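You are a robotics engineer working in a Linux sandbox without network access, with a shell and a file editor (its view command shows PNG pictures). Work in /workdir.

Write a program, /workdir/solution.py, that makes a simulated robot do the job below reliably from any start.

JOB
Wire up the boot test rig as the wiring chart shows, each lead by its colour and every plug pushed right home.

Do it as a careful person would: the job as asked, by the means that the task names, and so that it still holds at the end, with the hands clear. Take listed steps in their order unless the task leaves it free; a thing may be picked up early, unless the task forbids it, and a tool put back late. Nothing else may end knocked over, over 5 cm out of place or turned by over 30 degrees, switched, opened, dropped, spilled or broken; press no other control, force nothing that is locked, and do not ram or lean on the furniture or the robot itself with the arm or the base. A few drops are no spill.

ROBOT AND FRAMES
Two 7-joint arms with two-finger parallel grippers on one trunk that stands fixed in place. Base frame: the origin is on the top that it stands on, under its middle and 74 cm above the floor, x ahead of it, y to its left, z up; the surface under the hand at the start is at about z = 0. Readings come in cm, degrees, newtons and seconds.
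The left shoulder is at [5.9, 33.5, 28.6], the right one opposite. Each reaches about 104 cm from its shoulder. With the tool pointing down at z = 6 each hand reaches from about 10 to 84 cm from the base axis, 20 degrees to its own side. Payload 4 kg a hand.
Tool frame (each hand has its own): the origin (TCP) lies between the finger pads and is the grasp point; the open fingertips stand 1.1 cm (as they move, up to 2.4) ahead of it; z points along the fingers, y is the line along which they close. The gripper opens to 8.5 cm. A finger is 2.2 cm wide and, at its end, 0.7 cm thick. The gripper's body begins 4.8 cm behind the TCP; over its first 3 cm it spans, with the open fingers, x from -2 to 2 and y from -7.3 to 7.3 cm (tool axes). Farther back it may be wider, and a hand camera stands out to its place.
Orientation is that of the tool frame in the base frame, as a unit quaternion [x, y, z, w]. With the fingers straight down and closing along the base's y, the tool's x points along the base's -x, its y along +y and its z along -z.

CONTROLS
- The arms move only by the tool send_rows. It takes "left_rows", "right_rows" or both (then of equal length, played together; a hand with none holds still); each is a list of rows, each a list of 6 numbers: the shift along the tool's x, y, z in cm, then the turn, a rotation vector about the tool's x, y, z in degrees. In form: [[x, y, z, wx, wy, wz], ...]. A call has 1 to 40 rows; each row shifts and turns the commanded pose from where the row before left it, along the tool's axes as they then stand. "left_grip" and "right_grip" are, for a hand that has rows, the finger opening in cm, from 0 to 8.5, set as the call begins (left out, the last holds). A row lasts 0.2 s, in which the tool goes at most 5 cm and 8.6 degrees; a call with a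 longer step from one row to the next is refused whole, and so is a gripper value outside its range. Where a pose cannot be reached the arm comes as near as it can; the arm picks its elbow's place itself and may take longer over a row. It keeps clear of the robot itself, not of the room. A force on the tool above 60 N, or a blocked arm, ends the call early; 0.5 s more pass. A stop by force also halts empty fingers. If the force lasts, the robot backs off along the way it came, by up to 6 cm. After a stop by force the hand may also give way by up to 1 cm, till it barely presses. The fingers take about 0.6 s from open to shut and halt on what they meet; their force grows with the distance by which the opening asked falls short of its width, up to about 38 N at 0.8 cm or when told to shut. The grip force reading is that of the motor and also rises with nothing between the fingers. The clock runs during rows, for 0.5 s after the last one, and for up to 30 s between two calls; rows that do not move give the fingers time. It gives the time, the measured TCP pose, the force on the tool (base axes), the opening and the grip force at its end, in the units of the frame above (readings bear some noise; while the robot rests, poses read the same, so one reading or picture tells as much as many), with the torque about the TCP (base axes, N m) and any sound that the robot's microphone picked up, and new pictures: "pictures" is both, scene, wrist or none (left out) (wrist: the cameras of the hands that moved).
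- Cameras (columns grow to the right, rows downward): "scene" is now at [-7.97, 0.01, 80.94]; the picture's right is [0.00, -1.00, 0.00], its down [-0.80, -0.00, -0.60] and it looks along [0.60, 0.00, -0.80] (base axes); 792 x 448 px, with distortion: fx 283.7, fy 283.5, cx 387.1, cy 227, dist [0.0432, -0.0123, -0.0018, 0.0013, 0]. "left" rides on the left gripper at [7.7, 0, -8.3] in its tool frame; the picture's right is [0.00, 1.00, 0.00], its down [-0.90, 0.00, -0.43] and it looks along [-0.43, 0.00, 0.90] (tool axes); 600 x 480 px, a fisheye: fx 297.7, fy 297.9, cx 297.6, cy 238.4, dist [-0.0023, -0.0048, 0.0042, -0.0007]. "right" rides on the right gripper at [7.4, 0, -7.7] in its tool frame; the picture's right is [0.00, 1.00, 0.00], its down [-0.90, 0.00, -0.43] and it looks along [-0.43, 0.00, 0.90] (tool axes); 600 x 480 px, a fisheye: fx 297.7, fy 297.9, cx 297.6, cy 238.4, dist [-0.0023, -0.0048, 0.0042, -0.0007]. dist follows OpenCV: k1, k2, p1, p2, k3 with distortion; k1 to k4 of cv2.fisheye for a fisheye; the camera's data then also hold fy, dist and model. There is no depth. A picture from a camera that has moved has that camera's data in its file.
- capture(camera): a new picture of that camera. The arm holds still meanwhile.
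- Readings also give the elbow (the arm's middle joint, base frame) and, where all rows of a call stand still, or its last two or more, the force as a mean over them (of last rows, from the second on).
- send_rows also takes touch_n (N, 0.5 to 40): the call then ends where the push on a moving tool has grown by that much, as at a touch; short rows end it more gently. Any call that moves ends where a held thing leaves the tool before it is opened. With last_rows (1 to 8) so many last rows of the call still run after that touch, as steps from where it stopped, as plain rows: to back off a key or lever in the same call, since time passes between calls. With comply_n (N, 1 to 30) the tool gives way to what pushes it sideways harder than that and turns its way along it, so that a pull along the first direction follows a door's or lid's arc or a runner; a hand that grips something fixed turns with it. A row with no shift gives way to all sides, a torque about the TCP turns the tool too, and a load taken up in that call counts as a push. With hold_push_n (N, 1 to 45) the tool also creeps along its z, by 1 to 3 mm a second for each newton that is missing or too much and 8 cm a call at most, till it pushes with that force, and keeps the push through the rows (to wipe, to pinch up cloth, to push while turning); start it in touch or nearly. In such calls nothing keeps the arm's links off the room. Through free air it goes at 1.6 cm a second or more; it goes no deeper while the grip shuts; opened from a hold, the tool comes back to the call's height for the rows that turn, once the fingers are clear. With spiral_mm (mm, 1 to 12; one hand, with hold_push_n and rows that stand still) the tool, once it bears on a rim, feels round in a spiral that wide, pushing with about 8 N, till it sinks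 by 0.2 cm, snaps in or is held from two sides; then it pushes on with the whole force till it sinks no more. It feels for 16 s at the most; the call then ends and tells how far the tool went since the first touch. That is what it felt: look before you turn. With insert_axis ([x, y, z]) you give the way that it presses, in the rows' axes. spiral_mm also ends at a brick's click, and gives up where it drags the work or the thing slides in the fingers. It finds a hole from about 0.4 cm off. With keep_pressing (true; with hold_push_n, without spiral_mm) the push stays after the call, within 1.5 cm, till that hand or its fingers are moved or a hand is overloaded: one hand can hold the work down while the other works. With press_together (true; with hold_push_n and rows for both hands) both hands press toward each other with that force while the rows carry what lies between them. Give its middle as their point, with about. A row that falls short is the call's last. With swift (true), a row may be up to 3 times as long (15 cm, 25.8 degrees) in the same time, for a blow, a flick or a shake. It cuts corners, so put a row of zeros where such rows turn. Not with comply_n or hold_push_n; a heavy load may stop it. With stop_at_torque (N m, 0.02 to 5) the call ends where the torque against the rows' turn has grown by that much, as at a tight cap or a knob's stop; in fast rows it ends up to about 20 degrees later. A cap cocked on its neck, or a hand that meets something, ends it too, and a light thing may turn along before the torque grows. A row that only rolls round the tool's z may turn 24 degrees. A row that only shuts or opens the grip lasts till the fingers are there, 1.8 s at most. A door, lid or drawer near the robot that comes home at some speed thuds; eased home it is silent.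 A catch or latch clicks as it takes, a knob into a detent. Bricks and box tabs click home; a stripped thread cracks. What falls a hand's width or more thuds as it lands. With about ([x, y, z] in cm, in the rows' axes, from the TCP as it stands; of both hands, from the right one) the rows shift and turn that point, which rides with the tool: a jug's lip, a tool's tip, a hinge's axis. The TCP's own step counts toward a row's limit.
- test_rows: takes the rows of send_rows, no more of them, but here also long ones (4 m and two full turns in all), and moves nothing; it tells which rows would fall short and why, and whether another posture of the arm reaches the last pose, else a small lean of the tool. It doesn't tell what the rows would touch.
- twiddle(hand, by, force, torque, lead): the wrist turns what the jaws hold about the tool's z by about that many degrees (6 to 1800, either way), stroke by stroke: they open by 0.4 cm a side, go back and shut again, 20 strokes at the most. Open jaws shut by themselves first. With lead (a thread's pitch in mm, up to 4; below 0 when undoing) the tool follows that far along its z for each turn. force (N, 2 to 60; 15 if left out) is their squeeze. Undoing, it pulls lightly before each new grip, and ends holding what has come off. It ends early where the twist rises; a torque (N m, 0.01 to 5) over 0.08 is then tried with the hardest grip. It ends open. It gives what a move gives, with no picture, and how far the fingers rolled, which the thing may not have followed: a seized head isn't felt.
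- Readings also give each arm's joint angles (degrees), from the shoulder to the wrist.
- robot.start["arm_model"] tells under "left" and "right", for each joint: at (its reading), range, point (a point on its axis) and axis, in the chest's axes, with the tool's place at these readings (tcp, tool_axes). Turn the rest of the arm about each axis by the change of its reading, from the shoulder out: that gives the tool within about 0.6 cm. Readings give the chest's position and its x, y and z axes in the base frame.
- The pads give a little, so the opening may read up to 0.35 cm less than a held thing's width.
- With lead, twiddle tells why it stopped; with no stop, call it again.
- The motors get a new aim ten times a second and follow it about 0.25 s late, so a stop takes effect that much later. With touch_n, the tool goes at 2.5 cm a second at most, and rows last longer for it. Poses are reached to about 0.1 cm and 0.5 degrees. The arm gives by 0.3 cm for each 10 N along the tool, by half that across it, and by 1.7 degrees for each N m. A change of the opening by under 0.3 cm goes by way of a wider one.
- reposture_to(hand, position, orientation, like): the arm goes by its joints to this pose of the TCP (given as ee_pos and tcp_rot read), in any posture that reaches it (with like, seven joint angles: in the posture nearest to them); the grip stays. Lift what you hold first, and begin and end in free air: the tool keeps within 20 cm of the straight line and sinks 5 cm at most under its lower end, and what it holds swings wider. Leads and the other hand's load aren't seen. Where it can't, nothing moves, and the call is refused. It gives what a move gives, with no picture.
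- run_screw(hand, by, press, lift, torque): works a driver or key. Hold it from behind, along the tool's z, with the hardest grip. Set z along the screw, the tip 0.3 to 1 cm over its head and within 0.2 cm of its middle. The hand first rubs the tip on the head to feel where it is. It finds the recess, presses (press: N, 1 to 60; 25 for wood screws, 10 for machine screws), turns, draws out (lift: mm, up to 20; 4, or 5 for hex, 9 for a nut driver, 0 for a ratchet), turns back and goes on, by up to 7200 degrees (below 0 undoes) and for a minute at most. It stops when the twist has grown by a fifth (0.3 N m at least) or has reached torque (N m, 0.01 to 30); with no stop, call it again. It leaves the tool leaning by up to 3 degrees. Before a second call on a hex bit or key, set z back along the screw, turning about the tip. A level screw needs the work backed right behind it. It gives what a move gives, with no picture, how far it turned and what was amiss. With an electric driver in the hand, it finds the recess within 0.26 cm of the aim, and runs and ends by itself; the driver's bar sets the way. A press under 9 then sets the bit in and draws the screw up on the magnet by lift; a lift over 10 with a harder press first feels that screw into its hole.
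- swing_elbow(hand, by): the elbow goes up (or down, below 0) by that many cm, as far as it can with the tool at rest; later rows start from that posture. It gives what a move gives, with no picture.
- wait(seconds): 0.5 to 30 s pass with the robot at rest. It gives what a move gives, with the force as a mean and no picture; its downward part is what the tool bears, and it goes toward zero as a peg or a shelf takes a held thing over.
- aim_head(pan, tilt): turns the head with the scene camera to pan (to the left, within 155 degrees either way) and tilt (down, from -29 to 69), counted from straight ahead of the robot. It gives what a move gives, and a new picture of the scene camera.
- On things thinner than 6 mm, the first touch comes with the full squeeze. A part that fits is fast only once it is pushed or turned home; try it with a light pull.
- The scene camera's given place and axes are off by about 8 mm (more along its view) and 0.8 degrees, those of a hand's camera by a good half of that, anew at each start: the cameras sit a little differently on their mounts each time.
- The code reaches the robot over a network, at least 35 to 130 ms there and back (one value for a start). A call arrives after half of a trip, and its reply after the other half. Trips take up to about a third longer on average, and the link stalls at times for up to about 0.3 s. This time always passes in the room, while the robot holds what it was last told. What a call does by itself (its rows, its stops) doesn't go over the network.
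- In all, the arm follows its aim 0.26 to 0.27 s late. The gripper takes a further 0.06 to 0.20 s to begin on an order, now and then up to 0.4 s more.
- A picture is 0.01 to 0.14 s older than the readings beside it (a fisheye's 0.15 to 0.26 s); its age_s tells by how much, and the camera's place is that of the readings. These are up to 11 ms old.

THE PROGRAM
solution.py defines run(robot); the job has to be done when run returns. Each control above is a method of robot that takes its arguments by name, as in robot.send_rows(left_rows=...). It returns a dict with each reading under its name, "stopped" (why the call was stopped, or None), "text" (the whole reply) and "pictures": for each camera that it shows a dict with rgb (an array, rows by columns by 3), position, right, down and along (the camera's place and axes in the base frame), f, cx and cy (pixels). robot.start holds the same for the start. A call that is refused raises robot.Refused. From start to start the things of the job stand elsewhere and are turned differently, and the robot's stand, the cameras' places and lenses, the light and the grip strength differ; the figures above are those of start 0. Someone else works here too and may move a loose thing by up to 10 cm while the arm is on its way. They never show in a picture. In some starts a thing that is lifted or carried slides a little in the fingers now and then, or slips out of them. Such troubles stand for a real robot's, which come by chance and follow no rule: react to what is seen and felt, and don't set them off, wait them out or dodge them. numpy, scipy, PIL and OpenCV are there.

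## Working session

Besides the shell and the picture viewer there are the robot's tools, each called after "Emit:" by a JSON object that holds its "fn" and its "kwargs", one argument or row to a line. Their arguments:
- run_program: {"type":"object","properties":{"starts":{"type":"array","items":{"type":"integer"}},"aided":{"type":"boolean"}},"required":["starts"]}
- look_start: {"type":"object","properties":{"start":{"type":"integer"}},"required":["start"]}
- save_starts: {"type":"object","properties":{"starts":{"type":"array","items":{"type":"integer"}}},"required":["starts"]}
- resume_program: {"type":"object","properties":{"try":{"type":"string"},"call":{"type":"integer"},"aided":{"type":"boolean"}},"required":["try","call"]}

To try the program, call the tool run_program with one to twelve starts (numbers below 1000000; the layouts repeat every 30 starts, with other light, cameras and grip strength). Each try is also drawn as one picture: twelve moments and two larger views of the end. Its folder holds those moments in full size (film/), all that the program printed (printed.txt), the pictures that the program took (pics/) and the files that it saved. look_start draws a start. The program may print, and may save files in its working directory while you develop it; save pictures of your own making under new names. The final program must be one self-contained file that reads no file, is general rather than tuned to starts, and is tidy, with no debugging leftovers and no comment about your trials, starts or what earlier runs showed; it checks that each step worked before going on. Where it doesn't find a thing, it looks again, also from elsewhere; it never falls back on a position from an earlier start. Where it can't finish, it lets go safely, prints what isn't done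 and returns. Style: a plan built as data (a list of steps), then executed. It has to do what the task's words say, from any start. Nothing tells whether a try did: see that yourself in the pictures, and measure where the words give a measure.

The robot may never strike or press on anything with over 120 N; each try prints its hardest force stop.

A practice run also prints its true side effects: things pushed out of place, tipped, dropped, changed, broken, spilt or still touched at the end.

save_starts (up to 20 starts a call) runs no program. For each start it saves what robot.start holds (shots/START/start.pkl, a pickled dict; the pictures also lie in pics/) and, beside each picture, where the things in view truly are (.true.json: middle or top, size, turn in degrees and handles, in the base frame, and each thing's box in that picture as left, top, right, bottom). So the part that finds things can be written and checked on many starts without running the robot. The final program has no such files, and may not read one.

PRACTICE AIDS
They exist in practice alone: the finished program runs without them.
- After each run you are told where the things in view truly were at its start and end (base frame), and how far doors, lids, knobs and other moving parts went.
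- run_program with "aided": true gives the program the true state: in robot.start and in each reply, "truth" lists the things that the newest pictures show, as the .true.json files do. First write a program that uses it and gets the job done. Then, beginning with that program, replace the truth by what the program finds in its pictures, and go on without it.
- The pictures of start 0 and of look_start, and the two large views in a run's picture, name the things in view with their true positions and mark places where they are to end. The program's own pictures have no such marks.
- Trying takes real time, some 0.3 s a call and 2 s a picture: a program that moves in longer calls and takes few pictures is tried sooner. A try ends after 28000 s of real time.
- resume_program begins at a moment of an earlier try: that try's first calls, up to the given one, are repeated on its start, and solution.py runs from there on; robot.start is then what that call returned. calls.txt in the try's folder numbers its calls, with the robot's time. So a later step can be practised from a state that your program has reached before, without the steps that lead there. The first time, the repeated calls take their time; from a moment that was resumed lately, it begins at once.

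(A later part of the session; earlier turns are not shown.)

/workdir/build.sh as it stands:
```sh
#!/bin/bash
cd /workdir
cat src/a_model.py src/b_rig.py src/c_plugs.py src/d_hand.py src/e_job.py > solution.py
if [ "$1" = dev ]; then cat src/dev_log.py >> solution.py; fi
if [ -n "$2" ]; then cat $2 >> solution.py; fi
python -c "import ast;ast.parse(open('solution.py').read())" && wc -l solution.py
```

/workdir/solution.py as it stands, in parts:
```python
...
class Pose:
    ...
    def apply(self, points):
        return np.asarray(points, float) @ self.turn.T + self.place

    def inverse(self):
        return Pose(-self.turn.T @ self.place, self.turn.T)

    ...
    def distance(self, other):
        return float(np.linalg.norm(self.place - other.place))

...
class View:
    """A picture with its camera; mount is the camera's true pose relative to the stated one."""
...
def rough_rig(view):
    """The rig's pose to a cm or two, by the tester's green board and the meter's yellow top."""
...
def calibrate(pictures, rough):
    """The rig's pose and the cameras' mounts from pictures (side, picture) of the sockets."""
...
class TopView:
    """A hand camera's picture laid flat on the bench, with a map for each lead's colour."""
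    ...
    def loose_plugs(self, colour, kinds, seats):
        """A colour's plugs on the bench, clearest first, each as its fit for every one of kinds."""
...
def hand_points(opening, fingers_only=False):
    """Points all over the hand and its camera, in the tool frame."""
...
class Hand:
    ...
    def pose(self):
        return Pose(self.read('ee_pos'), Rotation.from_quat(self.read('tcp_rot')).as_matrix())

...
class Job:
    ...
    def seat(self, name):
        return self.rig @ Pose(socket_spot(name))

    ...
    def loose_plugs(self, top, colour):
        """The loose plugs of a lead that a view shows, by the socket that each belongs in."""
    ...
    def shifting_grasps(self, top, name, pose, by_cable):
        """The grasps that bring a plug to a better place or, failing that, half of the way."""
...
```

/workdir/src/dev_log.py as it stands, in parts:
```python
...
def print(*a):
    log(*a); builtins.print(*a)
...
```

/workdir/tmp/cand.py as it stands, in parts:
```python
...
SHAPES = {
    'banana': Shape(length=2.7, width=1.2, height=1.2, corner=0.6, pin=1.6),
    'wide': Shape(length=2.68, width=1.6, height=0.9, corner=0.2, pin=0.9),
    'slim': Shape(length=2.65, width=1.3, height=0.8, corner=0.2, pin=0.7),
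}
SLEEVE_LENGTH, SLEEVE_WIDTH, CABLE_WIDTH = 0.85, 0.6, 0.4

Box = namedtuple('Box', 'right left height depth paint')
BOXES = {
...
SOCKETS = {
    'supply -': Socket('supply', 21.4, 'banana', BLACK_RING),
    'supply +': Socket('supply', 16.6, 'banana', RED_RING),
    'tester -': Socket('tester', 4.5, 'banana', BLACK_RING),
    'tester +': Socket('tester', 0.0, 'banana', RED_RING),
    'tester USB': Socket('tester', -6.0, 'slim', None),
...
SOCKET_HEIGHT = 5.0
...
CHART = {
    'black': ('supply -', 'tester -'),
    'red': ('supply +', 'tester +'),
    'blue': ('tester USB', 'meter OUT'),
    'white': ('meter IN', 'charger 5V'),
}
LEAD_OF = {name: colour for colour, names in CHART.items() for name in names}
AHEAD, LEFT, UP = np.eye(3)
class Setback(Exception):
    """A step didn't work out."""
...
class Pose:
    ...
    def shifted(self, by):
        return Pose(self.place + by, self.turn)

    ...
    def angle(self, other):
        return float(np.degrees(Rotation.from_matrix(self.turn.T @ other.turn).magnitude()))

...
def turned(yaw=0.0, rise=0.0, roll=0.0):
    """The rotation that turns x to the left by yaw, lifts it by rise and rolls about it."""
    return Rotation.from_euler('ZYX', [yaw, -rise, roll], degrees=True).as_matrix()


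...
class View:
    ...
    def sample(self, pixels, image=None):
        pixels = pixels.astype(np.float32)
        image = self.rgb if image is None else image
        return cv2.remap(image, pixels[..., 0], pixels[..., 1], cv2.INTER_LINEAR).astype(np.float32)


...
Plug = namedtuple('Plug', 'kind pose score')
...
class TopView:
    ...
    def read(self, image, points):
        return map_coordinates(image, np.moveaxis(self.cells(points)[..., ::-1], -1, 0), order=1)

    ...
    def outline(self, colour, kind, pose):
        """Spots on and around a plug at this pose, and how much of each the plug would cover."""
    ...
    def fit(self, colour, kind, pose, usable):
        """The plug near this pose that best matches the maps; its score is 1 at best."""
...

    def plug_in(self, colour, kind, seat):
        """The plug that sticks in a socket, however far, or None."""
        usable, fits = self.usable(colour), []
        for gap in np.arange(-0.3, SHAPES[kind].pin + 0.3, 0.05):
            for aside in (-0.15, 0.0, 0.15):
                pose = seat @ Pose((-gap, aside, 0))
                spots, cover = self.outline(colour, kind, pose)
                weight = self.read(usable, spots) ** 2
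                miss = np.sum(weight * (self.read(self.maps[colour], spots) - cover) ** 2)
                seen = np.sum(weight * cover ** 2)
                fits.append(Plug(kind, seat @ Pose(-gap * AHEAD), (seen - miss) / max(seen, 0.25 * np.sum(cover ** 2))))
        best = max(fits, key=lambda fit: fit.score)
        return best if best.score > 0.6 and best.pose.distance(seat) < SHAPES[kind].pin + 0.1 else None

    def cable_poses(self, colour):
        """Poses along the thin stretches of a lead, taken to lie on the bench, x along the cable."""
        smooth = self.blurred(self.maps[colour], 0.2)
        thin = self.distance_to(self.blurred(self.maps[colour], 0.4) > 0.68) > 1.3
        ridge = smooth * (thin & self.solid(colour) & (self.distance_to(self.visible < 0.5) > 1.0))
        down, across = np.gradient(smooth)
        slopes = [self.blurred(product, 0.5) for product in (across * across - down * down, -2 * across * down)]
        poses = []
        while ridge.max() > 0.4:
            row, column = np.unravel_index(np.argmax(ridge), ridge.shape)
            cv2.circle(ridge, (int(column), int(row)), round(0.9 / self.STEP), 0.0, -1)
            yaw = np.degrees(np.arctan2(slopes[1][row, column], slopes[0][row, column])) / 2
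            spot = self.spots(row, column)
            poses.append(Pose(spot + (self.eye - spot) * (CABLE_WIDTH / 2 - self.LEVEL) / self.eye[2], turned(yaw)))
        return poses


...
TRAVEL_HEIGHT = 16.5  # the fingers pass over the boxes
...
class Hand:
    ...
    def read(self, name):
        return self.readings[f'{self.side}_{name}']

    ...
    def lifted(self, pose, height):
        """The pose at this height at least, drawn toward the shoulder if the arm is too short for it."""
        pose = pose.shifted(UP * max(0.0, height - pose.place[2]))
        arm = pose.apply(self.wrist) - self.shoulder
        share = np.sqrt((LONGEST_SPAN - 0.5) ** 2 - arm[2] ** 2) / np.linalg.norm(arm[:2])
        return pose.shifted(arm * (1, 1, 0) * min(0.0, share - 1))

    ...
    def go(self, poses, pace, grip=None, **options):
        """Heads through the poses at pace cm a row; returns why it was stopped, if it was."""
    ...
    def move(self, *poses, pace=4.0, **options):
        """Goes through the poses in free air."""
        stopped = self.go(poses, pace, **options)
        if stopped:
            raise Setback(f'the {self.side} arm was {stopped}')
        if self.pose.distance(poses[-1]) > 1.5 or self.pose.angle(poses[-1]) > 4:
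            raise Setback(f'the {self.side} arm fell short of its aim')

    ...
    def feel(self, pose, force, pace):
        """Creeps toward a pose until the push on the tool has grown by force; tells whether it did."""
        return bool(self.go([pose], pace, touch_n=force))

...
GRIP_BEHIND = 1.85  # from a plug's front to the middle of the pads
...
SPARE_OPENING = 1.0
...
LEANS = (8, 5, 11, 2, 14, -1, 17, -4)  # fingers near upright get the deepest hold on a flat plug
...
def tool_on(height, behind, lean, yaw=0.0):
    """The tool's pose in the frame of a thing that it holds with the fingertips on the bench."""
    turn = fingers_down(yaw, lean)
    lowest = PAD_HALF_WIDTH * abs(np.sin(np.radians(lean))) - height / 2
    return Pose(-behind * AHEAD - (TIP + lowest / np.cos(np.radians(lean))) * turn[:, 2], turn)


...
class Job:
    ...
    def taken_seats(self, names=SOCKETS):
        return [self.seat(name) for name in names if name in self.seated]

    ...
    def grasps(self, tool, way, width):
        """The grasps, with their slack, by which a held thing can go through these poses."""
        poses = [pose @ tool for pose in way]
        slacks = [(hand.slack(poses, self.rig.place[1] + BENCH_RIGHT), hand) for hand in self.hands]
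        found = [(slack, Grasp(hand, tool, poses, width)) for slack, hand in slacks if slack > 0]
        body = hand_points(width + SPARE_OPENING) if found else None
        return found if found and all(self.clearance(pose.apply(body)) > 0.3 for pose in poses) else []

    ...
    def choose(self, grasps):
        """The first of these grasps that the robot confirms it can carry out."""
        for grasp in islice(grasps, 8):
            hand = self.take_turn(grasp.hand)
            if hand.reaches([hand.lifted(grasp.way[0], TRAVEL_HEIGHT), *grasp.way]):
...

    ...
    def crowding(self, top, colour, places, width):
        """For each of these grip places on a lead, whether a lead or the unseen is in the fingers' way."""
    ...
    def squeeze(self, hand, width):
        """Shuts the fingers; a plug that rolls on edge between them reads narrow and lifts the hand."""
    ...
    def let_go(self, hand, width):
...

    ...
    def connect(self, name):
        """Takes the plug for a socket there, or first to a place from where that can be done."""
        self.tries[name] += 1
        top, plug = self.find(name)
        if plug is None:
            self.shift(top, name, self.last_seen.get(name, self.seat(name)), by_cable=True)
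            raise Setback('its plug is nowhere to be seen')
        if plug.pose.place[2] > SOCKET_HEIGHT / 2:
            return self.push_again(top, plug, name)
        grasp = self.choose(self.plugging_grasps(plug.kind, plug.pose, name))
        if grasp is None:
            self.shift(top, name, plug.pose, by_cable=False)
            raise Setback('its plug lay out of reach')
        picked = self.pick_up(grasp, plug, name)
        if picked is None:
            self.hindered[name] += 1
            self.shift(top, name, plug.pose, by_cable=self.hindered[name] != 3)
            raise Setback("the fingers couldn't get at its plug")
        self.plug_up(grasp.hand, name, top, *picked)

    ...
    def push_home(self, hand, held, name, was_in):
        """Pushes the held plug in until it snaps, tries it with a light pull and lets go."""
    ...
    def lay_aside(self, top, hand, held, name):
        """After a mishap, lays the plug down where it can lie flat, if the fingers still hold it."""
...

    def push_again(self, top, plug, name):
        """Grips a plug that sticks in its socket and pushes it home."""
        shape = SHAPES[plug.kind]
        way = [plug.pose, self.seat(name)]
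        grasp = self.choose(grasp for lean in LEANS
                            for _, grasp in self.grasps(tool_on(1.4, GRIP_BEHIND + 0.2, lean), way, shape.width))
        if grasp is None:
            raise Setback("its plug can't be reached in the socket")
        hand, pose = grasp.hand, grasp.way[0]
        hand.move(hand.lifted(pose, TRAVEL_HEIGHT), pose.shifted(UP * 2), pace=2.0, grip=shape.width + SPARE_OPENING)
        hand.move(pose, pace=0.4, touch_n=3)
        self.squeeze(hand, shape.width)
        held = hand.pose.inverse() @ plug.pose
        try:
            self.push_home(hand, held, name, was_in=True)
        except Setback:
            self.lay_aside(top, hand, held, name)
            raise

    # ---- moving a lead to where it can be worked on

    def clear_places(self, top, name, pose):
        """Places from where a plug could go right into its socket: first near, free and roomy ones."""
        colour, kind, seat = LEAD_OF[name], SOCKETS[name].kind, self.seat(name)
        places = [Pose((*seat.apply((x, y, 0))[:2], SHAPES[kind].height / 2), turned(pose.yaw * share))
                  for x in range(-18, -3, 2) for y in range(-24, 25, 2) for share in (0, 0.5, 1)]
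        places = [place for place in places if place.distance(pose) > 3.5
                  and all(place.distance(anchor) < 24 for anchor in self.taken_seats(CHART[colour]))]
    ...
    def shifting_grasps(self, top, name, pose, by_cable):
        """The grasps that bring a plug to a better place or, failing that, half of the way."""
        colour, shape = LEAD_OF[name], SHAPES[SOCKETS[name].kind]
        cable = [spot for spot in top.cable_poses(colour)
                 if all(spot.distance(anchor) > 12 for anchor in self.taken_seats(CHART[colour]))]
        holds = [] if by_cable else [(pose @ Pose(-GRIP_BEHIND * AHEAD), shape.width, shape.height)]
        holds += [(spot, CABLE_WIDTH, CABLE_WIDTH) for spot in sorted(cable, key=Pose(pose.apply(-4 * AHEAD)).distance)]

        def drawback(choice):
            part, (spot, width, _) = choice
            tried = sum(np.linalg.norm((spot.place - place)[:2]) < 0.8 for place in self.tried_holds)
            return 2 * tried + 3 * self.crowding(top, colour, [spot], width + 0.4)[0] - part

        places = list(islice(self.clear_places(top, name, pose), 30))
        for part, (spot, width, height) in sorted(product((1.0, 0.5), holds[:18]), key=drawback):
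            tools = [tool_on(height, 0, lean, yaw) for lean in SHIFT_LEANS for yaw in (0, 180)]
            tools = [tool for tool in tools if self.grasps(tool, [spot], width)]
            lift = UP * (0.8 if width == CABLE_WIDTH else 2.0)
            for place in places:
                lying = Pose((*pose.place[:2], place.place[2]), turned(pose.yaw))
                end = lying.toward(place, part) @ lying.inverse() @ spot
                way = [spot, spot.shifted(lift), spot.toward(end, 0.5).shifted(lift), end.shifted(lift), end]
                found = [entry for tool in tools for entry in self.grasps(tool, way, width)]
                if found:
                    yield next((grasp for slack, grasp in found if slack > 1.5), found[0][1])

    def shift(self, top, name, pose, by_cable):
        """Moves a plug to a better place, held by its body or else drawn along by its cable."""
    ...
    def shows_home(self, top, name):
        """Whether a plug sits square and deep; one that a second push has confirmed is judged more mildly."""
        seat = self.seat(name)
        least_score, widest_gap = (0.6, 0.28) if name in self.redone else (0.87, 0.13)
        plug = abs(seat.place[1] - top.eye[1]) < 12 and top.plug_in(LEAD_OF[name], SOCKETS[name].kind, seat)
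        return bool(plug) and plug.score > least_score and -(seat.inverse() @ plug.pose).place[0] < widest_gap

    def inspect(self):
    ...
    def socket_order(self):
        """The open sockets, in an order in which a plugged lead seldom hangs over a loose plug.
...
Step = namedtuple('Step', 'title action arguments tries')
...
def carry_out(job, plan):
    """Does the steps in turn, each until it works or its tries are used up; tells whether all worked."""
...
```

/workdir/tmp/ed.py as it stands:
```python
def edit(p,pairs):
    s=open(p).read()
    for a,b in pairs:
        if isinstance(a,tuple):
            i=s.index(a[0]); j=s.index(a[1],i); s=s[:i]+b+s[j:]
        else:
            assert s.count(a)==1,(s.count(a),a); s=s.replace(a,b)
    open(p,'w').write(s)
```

View /workdir/tmp/s2.png

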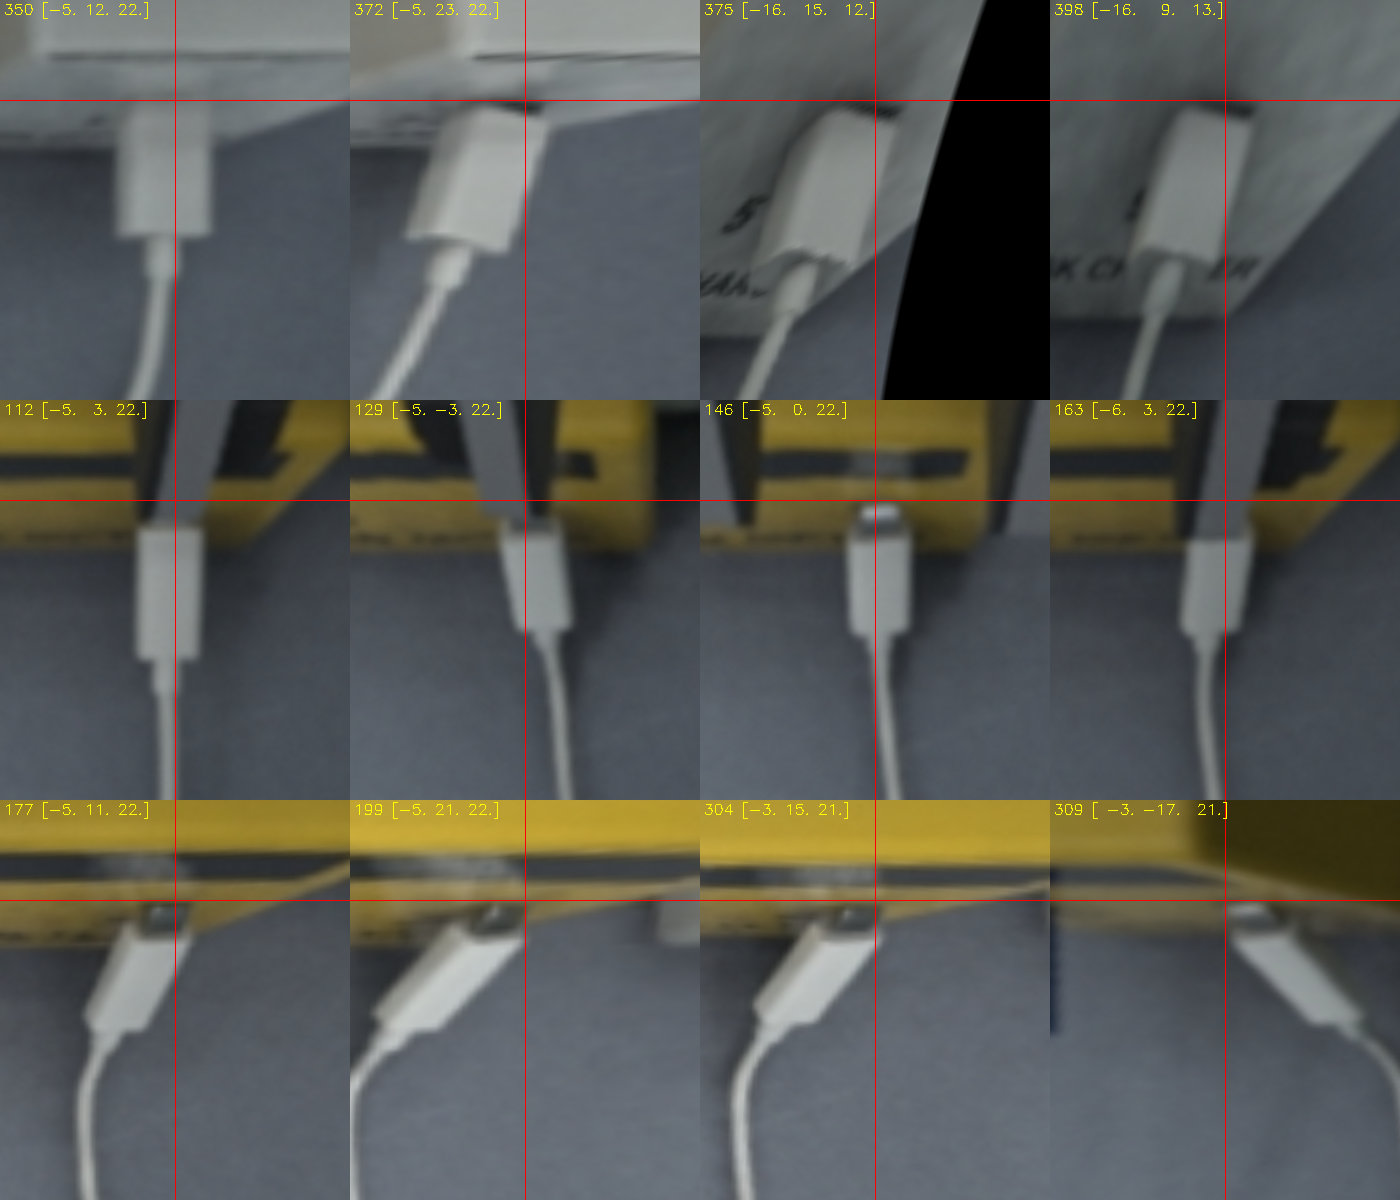

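```bash
cd /workdir && python tmp/mkresume2.py 051_start352 "charger 5V,supply -,supply +,tester -,tester +,tester USB,meter OUT" "meter IN" 1 && ./build.sh dev tmp/res.py && python -c "
import cv2
im=cv2.imread('runs/051_start352/film/08_600s.png'); print(im.shape); h,w=im.shape[:2]
cv2.imwrite('tmp/s2.png',cv2.resize(im[int(h*.1):int(h*.8),int(w*.35):int(w*.8)],None,fx=3,fy=3,interpolation=cv2.INTER_CUBIC))"
```

```text
[4.49423823e+01 5.75252080e-01 1.16056040e-02] -0.06078642510262608 {'left': 26, 'right': 23}
1328 solution.py
(400, 640, 3)
```

Emit:
{"fn": "resume_program", "kwargs": {
  "try": "051_start352",
  "call": 304
}}

```text
start 352: the program ran to its end; ended at 694 s after 63 calls; force stops 1, the hardest at 60 N; side effects: none; picture: runs/053_start352/film.png
truly, at the start (base frame, cm): black lead middle [15.3, 20.5, 0.2]; black banana plug middle [24.2, 27.2, 0.6], turned -77.0 degrees; black banana plug middle [26.2, 18.4, 0.6], turned -77.0 degrees; red lead middle [21.4, -1.4, 0.3]; red banana plug middle [28.1, 7.9, 0.6], turned -58.0 degrees; red banana plug middle [32.4, -0.7, 0.6], turned -62.0 degrees; blue lead middle [30.2, 0.3, 0.2]; blue slim usb plug middle [40.8, 1.5, 0.4], turned -108.0 degrees; blue wide usb plug middle [38.2, -7.1, 0.5], turned -108.0 degrees; white lead middle [28.2, -18.7, 0.2]; white slim usb plug middle [37.9, -14.2, 0.4], turned -90.0 degrees; white wide usb plug middle [38.1, -23.2, 0.5], turned -90.0 degrees
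truly, at the end (base frame, cm): black lead middle [34.8, 13.4, 2.6]; black banana plug middle [44.0, 21.9, 5.0], turned -90.0 degrees; black banana plug middle [44.0, 5.0, 5.0], turned -90.0 degrees; red lead middle [21.4, -1.4, 0.3]; red banana plug middle [28.1, 7.9, 0.6], turned -58.0 degrees; red banana plug middle [32.4, -0.7, 0.6], turned -61.0 degrees; blue lead middle [30.6, 0.1, 0.2]; blue slim usb plug middle [40.8, 1.5, 0.4], turned -108.0 degrees; blue wide usb plug middle [39.1, -7.1, 0.5], turned -108.0 degrees; white lead middle [31.4, -28.3, 1.8]; white slim usb plug middle [36.6, -18.6, 0.6], turned -83.0 degrees; white wide usb plug middle [43.6, -33.5, 5.0], turned -90.0 degrees
Plug white into meter IN: its plug lay out of reach
left {'meter OUT', 'meter IN', 'tester +', 'supply +', 'tester USB'}
```

View /workdir/tmp/s2.png

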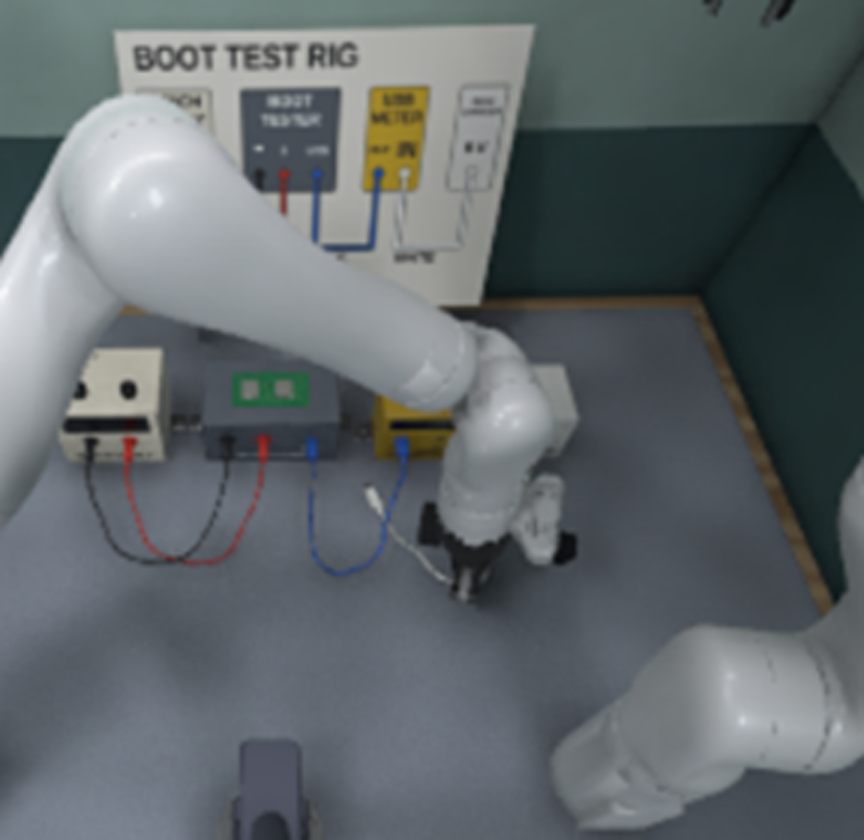

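```bash
cd /workdir && cp tmp/final_v4.py solution.py && cat > tmp/off.py <<'E'
import sys,pickle,glob,json,cv2,numpy as np,importlib.util,os,types
def load(path):
    spec=importlib.util.spec_from_file_location('sol',path); S=importlib.util.module_from_spec(spec); spec.loader.exec_module(S); return S
def pic(f):
    d=json.load(open(f[:-4]+'.json')); d['rgb']=cv2.imread(f)[...,::-1].copy(); return d
START=pickle.load(open('shots/0/start.pkl','rb'))
def job_for(S,run):
    fs=sorted(glob.glob(f'runs/{run}/pics/*.png')); fs=[f for f in fs if not os.path.basename(f).startswith('000')]
    rough=S.rough_rig(S.View(pic(fs[0])))
    rig,m,ag=S.calibrate([(f.split('_')[-1][:-4],pic(f)) for f in fs[1:11]],rough)
    job=S.Job(types.SimpleNamespace(start=START)); job.rig=rig; job.mounts=m
    job.cam={}
    for side in ('left','right'):
        p=pic(f'runs/{run}/pics/000_{side}.png')
        job.cam[side]=S.Pose(np.array([7.55,0,-8.0]),np.array([[0,1,0],[-0.9026,0,-0.4305],[-0.4305,0,0.9026]]).T)
    return job
def top_for(S,job,f,width=2.6):
    side=f.split('_')[-1][:-4]
    v=S.View(pic(f),job.mounts[side])
    tool=v.stated@job.cam[side].inverse()
    return S.TopView(v,job.rig,tool.apply(S.hand_points(width,fingers_only=True)),job.feet)
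E
python - <<'E'
import sys; sys.path.insert(0,'tmp')
from off import *
np.set_printoptions(precision=1,suppress=True)
S=load('tmp/final_v4.py')
job=job_for(S,'051_start352')
job.seated=set(S.SOCKETS)-{'meter IN'}
job.working=job.hands[1]
top=top_for(S,job,'runs/051_start352/pics/350_right.png')
plug=job.loose_plugs(top,'white')['meter IN']; print(plug.pose.place,plug.pose.yaw)
anchor=job.seat('charger 5V')
from itertools import islice
for g in islice(job.shifting_grasps(top,'meter IN',plug.pose,False),6):
    w=[p@g.tool.inverse() for p in g.way]
    print(g.hand.side,g.width,'from',w[0].place,round(w[0].yaw),'to',w[-1].place,round(w[-1].yaw),'anchor dist',round(w[0].distance(anchor),1),round(w[-1].distance(anchor),1),'to plug',round(w[0].distance(plug.pose),1))
E
grep -a -h '^Plug.*square hold' runs/*/printed.txt | sort | uniq -c
```

```text
[ 41.4 -10.2   0.4] 36.362296485186576
left 0.4 from [ 29.8 -23.1   0.2] 84 to [ 18.  -20.8   0.2] 47 anchor dist 18.9 30.1 to plug 17.3
left 0.4 from [ 29.8 -23.1   0.2] 84 to [ 25.9 -28.    0.2] 66 anchor dist 18.9 20.4 to plug 17.3
left 0.4 from [ 29.8 -23.1   0.2] 84 to [ 27.3 -32.2   0.2] 84 anchor dist 18.9 18.2 to plug 17.3
left 0.4 from [ 29.8 -23.1   0.2] 84 to [ 21.9 -24.8   0.2] 47 anchor dist 18.9 25.0 to plug 17.3
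left 0.4 from [ 29.8 -23.1   0.2] 84 to [ 21.3 -28.2   0.2] 84 anchor dist 18.9 24.6 to plug 17.3
left 0.4 from [ 29.8 -23.1   0.2] 84 to [ 17.9 -26.    0.2] 66 anchor dist 18.9 28.4 to plug 17.3
      2 Plug blue into meter OUT: the fingers didn't get a square hold (they closed to 0.0 cm)
      1 Plug blue into meter OUT: the fingers didn't get a square hold (they closed to 0.01 cm)
      1 Plug blue into meter OUT: the fingers didn't get a square hold (they closed to 0.95 cm)
      1 Plug blue into meter OUT: the fingers didn't get a square hold (they closed to 1.36 cm)
      1 Plug blue into meter OUT: the fingers didn't get a square hold (they closed to 1.4 cm)
      1 Plug blue into meter OUT: the fingers didn't get a square hold (they closed to 1.45 cm)
      1 Plug blue into meter OUT: the fingers didn't get a square hold (they closed to 1.48 cm)
      1 Plug blue into meter OUT: the fingers didn't get a square hold (they closed to 1.49 cm)
      1 Plug blue into meter OUT: the fingers didn't get a square hold (they closed to 1.52 cm)
      6 Plug blue into tester USB: the fingers didn't get a square hold (they closed to 0.0 cm)
      2 Plug blue into tester USB: the fingers didn't get a square hold (they closed to 1.08 cm)
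      1 Plug blue into tester USB: the fingers didn't get a square hold (they closed to 1.09 cm)
      1 Plug blue into tester USB: the fingers didn't get a square hold (they closed to 1.11 cm)
      1 Plug blue into tester USB: the fingers didn't get a square hold (they closed to 1.16 cm)
      1 Plug blue into tester USB: the fingers didn't get a square hold (they closed to 1.18 cm)
      1 Plug blue into tester USB: the fingers didn't get a square hold (they closed to 1.19 cm)
      1 Plug white into charger 5V: the fingers didn't get a square hold (they closed to 1.43 cm)
      3 Plug white into charger 5V: the fingers didn't get a square hold (they closed to 1.49 cm)
      1 Plug white into charger 5V: the fingers didn't get a square hold (they closed to 1.52 cm)
      1 Plug white into charger 5V: the fingers didn't get a square hold (they closed to 1.53 cm)
      5 Plug white into meter IN: the fingers didn't get a square hold (they closed to 0.0 cm)
      1 Plug white into meter IN: the fingers didn't get a square hold (they closed to 1.09 cm)
      1 Plug white into meter IN: the fingers didn't get a square hold (they closed to 1.11 cm)
      1 Plug white into meter IN: the fingers didn't get a square hold (they closed to 1.13 cm)
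      1 Plug white into meter IN: the fingers didn't get a square hold (they closed to 1.14 cm)
```

```bash
cd /workdir && diff -r src src_bak_v4; python - <<'E'
import sys; sys.path.insert(0,'tmp')
from ed import edit
edit('src/c_plugs.py',[(("    def plug_in(self","    def cable_poses"),'''    def plug_in(self, colour, kind, seat):
        """The plug that sticks in a socket, however far and even askew, or None."""
        usable, pin = self.usable(colour), SHAPES[kind].pin

        def rated(gap, aside, skew):
            pose = seat @ Pose(-gap * AHEAD, turned(skew))
            spots, cover = self.outline(colour, kind, pose @ Pose(aside * LEFT))
            weight = self.read(usable, spots) ** 2
            miss = np.sum(weight * (self.read(self.maps[colour], spots) - cover) ** 2)
            seen = np.sum(weight * cover ** 2)
            return Plug(kind, pose, (seen - miss) / max(seen, 0.25 * np.sum(cover ** 2)))

        trials = product(np.arange(-0.3, pin + 0.3, 0.05), (-0.15, 0.0, 0.15), range(-18, 19, 6))
        best = max((rated(*trial) for trial in trials), key=lambda fit: fit.score - 0.003 * fit.pose.angle(seat))
        return best if best.score > 0.6 and best.pose.distance(seat) < pin + 0.1 else None

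''')])
E
./build.sh && cp solution.py tmp/cand.py && cp tmp/final_v4.py solution.py && python - <<'E'
import sys,time; sys.path.insert(0,'tmp')
from off import *
np.set_printoptions(precision=2,suppress=True)
S=load('tmp/cand.py'); O=load('tmp/final_v4.py')
job=job_for(S,'051_start352')
for nm,kind,ns in (('charger 5V','wide',['093','328','350','372','395','425','428','431','434','437','440']),('meter IN','slim',['112','129','146','163','177','199','304','309','312','315','318','322','325','328','425'])):
  seat=job.seat(nm)
  for n in ns:
    top=top_for(S,job,glob.glob(f'runs/051_start352/pics/{n}_*.png')[0])
    t=time.time(); p=top.plug_in('white',kind,seat); t=time.time()-t
    o=O.TopView.plug_in(top,'white',kind,seat)
    job.seated=set(S.SOCKETS)-{nm}
    l=job.loose_plugs(top,'white').get(nm)
    f=lambda p:p and (round(float(p.score),2),round(-(seat.inverse()@p.pose).place[0],2),round((seat.inverse()@p.pose).yaw))
    print(nm,n,'new',f(p),'old',f(o),'loose',f(l),round(t,2))
E
```

```text
1229 solution.py
charger 5V 093 new (0.92, np.float64(-0.05), 0) old (0.92, np.float64(-0.05), 0) loose (0.81, np.float64(5.42), 37) 0.57
charger 5V 328 new (0.95, np.float64(-0.05), 0) old (0.95, np.float64(-0.05), 0) loose (0.91, np.float64(0.29), 1) 0.56
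charger 5V 350 new (0.92, np.float64(-0.05), 0) old (0.92, np.float64(-0.05), 0) loose (0.82, np.float64(3.54), 38) 0.55
charger 5V 372 new (0.8, np.float64(0.25), -18) old None loose (0.85, np.float64(5.42), 27) 0.56
charger 5V 395 new (0.91, np.float64(0.2), -18) old None loose (0.84, np.float64(6.38), 32) 0.57
charger 5V 425 new (0.92, np.float64(0.3), -18) old None loose (0.9, np.float64(0.13), -15) 0.55
charger 5V 428 new (0.94, np.float64(0.2), -12) old None loose (0.92, np.float64(0.16), -14) 0.55
charger 5V 431 new (0.95, np.float64(0.2), -12) old None loose (0.91, np.float64(0.21), -14) 0.55
charger 5V 434 new (0.92, np.float64(0.15), -12) old None loose (0.89, np.float64(0.21), -15) 0.54
charger 5V 437 new (0.93, np.float64(0.25), -18) old None loose None 0.54
charger 5V 440 new (0.88, np.float64(0.4), -18) old None loose (0.87, np.float64(0.61), -17) 0.55
meter IN 112 new (0.96, np.float64(0.45), 0) old (0.96, np.float64(0.45), 0) loose (0.92, np.float64(0.09), 0) 0.45
meter IN 129 new (0.83, np.float64(-0.3), 6) old (0.69, np.float64(-0.3), 0) loose None 0.46
meter IN 146 new (0.85, np.float64(-0.15), 0) old (0.85, np.float64(-0.15), 0) loose None 0.5
meter IN 163 new (0.87, np.float64(-0.2), -6) old (0.74, np.float64(-0.25), 0) loose None 0.47
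meter IN 177 new (0.82, np.float64(-0.2), -18) old None loose None 0.46
meter IN 199 new None old None loose (0.94, np.float64(-0.13), -44) 0.46
meter IN 304 new None old None loose (0.92, np.float64(0.01), -39) 0.45
meter IN 309 new None old None loose None 0.46
meter IN 312 new (0.85, np.float64(-0.05), 6) old None loose None 0.47
meter IN 315 new (0.76, np.float64(-0.3), -12) old None loose None 0.45
meter IN 318 new (0.79, np.float64(-0.0), 18) old None loose None 0.45
meter IN 322 new None old None loose None 0.46
meter IN 325 new None old None loose None 0.44
meter IN 328 new None old None loose None 0.43
meter IN 425 new (0.91, np.float64(-0.05), 0) old (0.91, np.float64(-0.05), 0) loose (0.87, np.float64(0.15), 1) 0.45
```

```bash
cd /workdir && python - <<'E'
import sys; sys.path.insert(0,'tmp')
from ed import edit
edit('src/c_plugs.py',[("range(-18, 19, 6))","range(-16, 17, 4))")])
edit('src/e_job.py',[
("""        if plug.pose.place[2] > SOCKET_HEIGHT / 2:
            return self.push_again(top, plug, name)
""","""        if plug.pose.place[2] > SOCKET_HEIGHT / 2:
            return self.push_again(top, plug, name)
"""),
(("    def push_again(self","    # ---- moving a lead"),'''    def grip_in_socket(self, plug, name):
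        """Closes on a plug that sticks in its socket; returns the hand that holds it, or None."""
        width, way = SHAPES[plug.kind].width, [plug.pose, self.seat(name)]
        tools = [tool_on(1.4, GRIP_BEHIND + extra, lean) for extra in (0.2, 0.6) for lean in LEANS]
        grasp = self.choose(grasp for tool in tools for _, grasp in self.grasps(tool, way, width))
        if grasp is None:
            return None
        hand, pose = grasp.hand, grasp.way[0]
        hand.move(hand.lifted(pose, TRAVEL_HEIGHT), pose.shifted(UP * 2), pace=2.0, grip=width + SPARE_OPENING)
        hand.move(pose, pace=0.4, touch_n=3)
        try:
            self.squeeze(hand, width)
        except PoorHold:
            return None
        return hand

    def push_again(self, top, plug, name):
        """Sets a plug square in its socket and pushes it home; one that only hangs there is drawn off."""
        hand = self.grip_in_socket(plug, name)
        if hand is None:
            self.shift(top, name, plug.pose, by_cable=True)
            raise Setback("its plug couldn't be gripped in the socket")
        held = hand.pose.inverse() @ plug.pose
        hand.feel(Pose(plug.pose.place, self.seat(name).turn) @ held.inverse(), 15, 0.1)
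        try:
            self.push_home(hand, held, name, was_in=True)
        except Setback:
            self.lay_aside(top, hand, held, name)
            raise

'''),
("""        cable = [spot for spot in top.cable_poses(colour)
                 if all(spot.distance(anchor) > 12 for anchor in self.taken_seats(CHART[colour]))]
""","""        anchors = self.taken_seats(CHART[colour])
        cable = [spot for spot in top.cable_poses(colour) if all(spot.distance(anchor) > 12 for anchor in anchors)]
"""),
("""            return 2 * tried + 3 * self.crowding(top, colour, [spot], width + 0.4)[0] - part
""","""            return 2 * tried + 3 * self.crowding(top, colour, [spot], width + 0.4)[0] - part

        def tugs(spot, end):
            spare = SLACK_LENGTH - spot.distance(pose)
            return any(end.distance(anchor) > max(spot.distance(anchor), spare) for anchor in anchors)
"""),
("""                if found:
                    yield next""","""                if found and not tugs(spot, end):
                    yield next"""),
("""        \"\"\"The grasps that bring a plug to a better place or, failing that, half of the way.\"\"\"
""","""        \"\"\"The grasps that bring a plug to a better place, or half of the way, without tugging at its other end.\"\"\"
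"""),
("""        return bool(plug) and plug.score > least_score and -(seat.inverse() @ plug.pose).place[0] < widest_gap
""","""        if not plug or plug.score < least_score:
            return False
        offset = seat.inverse() @ plug.pose
        return -offset.place[0] < widest_gap and abs(offset.yaw) < 6
"""),
])
edit('src/a_model.py',[("SLEEVE_LENGTH, SLEEVE_WIDTH, CABLE_WIDTH = 0.85, 0.6, 0.4\n","SLEEVE_LENGTH, SLEEVE_WIDTH, CABLE_WIDTH = 0.85, 0.6, 0.4\nSLACK_LENGTH = 28.0  # a lead is still slack when spread this far\n")])
E
./build.sh && cp solution.py tmp/cand.py && cp tmp/final_v4.py solution.py && awk 'length>120' tmp/cand.py; python - <<'E'
import sys,time; sys.path.insert(0,'tmp')
from off import *
np.set_printoptions(precision=1,suppress=True)
S=load('tmp/cand.py')
job=job_for(S,'051_start352')
job.seated=set(S.SOCKETS)-{'meter IN'}
job.working=job.hands[1]
top=top_for(S,job,'runs/051_start352/pics/350_right.png')
plug=job.loose_plugs(top,'white')['meter IN']; print(plug.pose.place,plug.pose.yaw)
anchor=job.seat('charger 5V')
from itertools import islice
t=time.time()
for g in islice(job.shifting_grasps(top,'meter IN',plug.pose,False),4):
    w=[p@g.tool.inverse() for p in g.way]
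    print(g.hand.side,g.width,'from',w[0].place,round(w[0].yaw),'to',w[-1].place,round(w[-1].yaw),'anchor dist',round(w[0].distance(anchor),1),round(w[-1].distance(anchor),1),'to plug',round(w[0].distance(plug.pose),1),round(time.time()-t,1))
# which skewed plugs can be gripped, for several rig places
for x,y in ((45,0.5),(45,5.5),(40,-9.5),(35,-4.5),(35,10.5)):
    job.rig=S.Pose((x,y,0)); out=[]
    for nm,so in S.SOCKETS.items():
        job.seated=set(S.SOCKETS)-{nm}; s=''
        for skew in (-16,-8,0,8,16):
            pose=job.seat(nm)@S.Pose(-0.2*S.AHEAD,S.turned(skew))
            tools=[S.tool_on(1.4,S.GRIP_BEHIND+e,l) for e in (0.2,0.6) for l in S.LEANS]
            s+='+' if any(job.grasps(t,[pose,job.seat(nm)],S.SHAPES[so.kind].width) for t in tools) else '-'
        out.append(f'{nm}:{s}')
    print(x,y,' '.join(out))
E
```

```text
1248 solution.py
[ 41.4 -10.2   0.4] 36.362296485186576
left 0.4 from [ 29.8 -23.1   0.2] 84 to [ 27.3 -32.2   0.2] 84 anchor dist 18.9 18.2 to plug 17.3 10.5
left 0.4 from [ 29.8 -23.1   0.2] 84 to [ 29.3 -34.2   0.2] 84 anchor dist 18.9 16.3 to plug 17.3 10.7
left 0.4 from [ 29.8 -23.1   0.2] 84 to [ 27.3 -34.2   0.2] 84 anchor dist 18.9 18.2 to plug 17.3 10.8
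left 0.4 from [ 29.8 -23.1   0.2] 84 to [ 29.3 -36.2   0.2] 84 anchor dist 18.9 16.5 to plug 17.3 11.0
45 0.5 supply -:+++++ supply +:+++++ tester -:+++++ tester +:+++++ tester USB:+++++ meter OUT:+++++ meter IN:+++++ charger 5V:+++++
45 5.5 supply -:+++++ supply +:+++++ tester -:+++++ tester +:+++++ tester USB:+++++ meter OUT:+++++ meter IN:+++++ charger 5V:+++++
40 -9.5 supply -:+++++ supply +:+++++ tester -:+++++ tester +:+++++ tester USB:+++++ meter OUT:+++++ meter IN:+++++ charger 5V:+++++
35 -4.5 supply -:+++++ supply +:+++++ tester -:+++++ tester +:+++++ tester USB:+++++ meter OUT:+++++ meter IN:+++++ charger 5V:+++++
35 10.5 supply -:+++++ supply +:+++++ tester -:+++++ tester +:+++++ tester USB:+++++ meter OUT:+++++ meter IN:+++++ charger 5V:+++++
```

```bash
cd /workdir && cat > tmp/res.py <<'E'

_run = run
def run(robot):
    _run(robot)
    job = JOB
    import random
    rnd = random.Random(int(job.rig.place[0] * 1000))
    for i, name in enumerate(rnd.sample(list(SOCKETS), 6)):
        seat, shape = job.seat(name), SHAPES[SOCKETS[name].kind]
        job.seated.discard(name)
        hand = job.grip_in_socket(Plug(SOCKETS[name].kind, seat, 1), name)
        if hand:
            held = hand.pose.inverse() @ seat
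            skew, gap = (rnd.choice([-15, 15]), 0.3) if i < 4 else (0, shape.pin - rnd.choice([0.05, 0.15]))
            hand.go([seat @ Pose(-gap * AHEAD, turned(skew)) @ held.inverse()], 0.1, touch_n=35)
            job.let_go(hand, shape.width)
            print('UPSET', name, skew, round(gap, 2))
        job.seated.add(name)
    carry_out(job, [Step('Look', job.inspect, (), 2)])
    print('flagged', sorted(set(SOCKETS) - job.seated))
    for _ in range(3):
        wiring = [Step(f'Plug {LEAD_OF[name]} into {name}', job.connect, (name,), 5) for name in job.socket_order()]
        if wiring:
            carry_out(job, wiring + [Step('Look the plugs over', job.inspect, (), 2)])
    carry_out(job, [Step('Clear the hands', job.clear_hands, (), 2)])
    print('left', set(SOCKETS) - job.seated)
E
./build.sh dev tmp/res.py
```

```text
1365 solution.py
```

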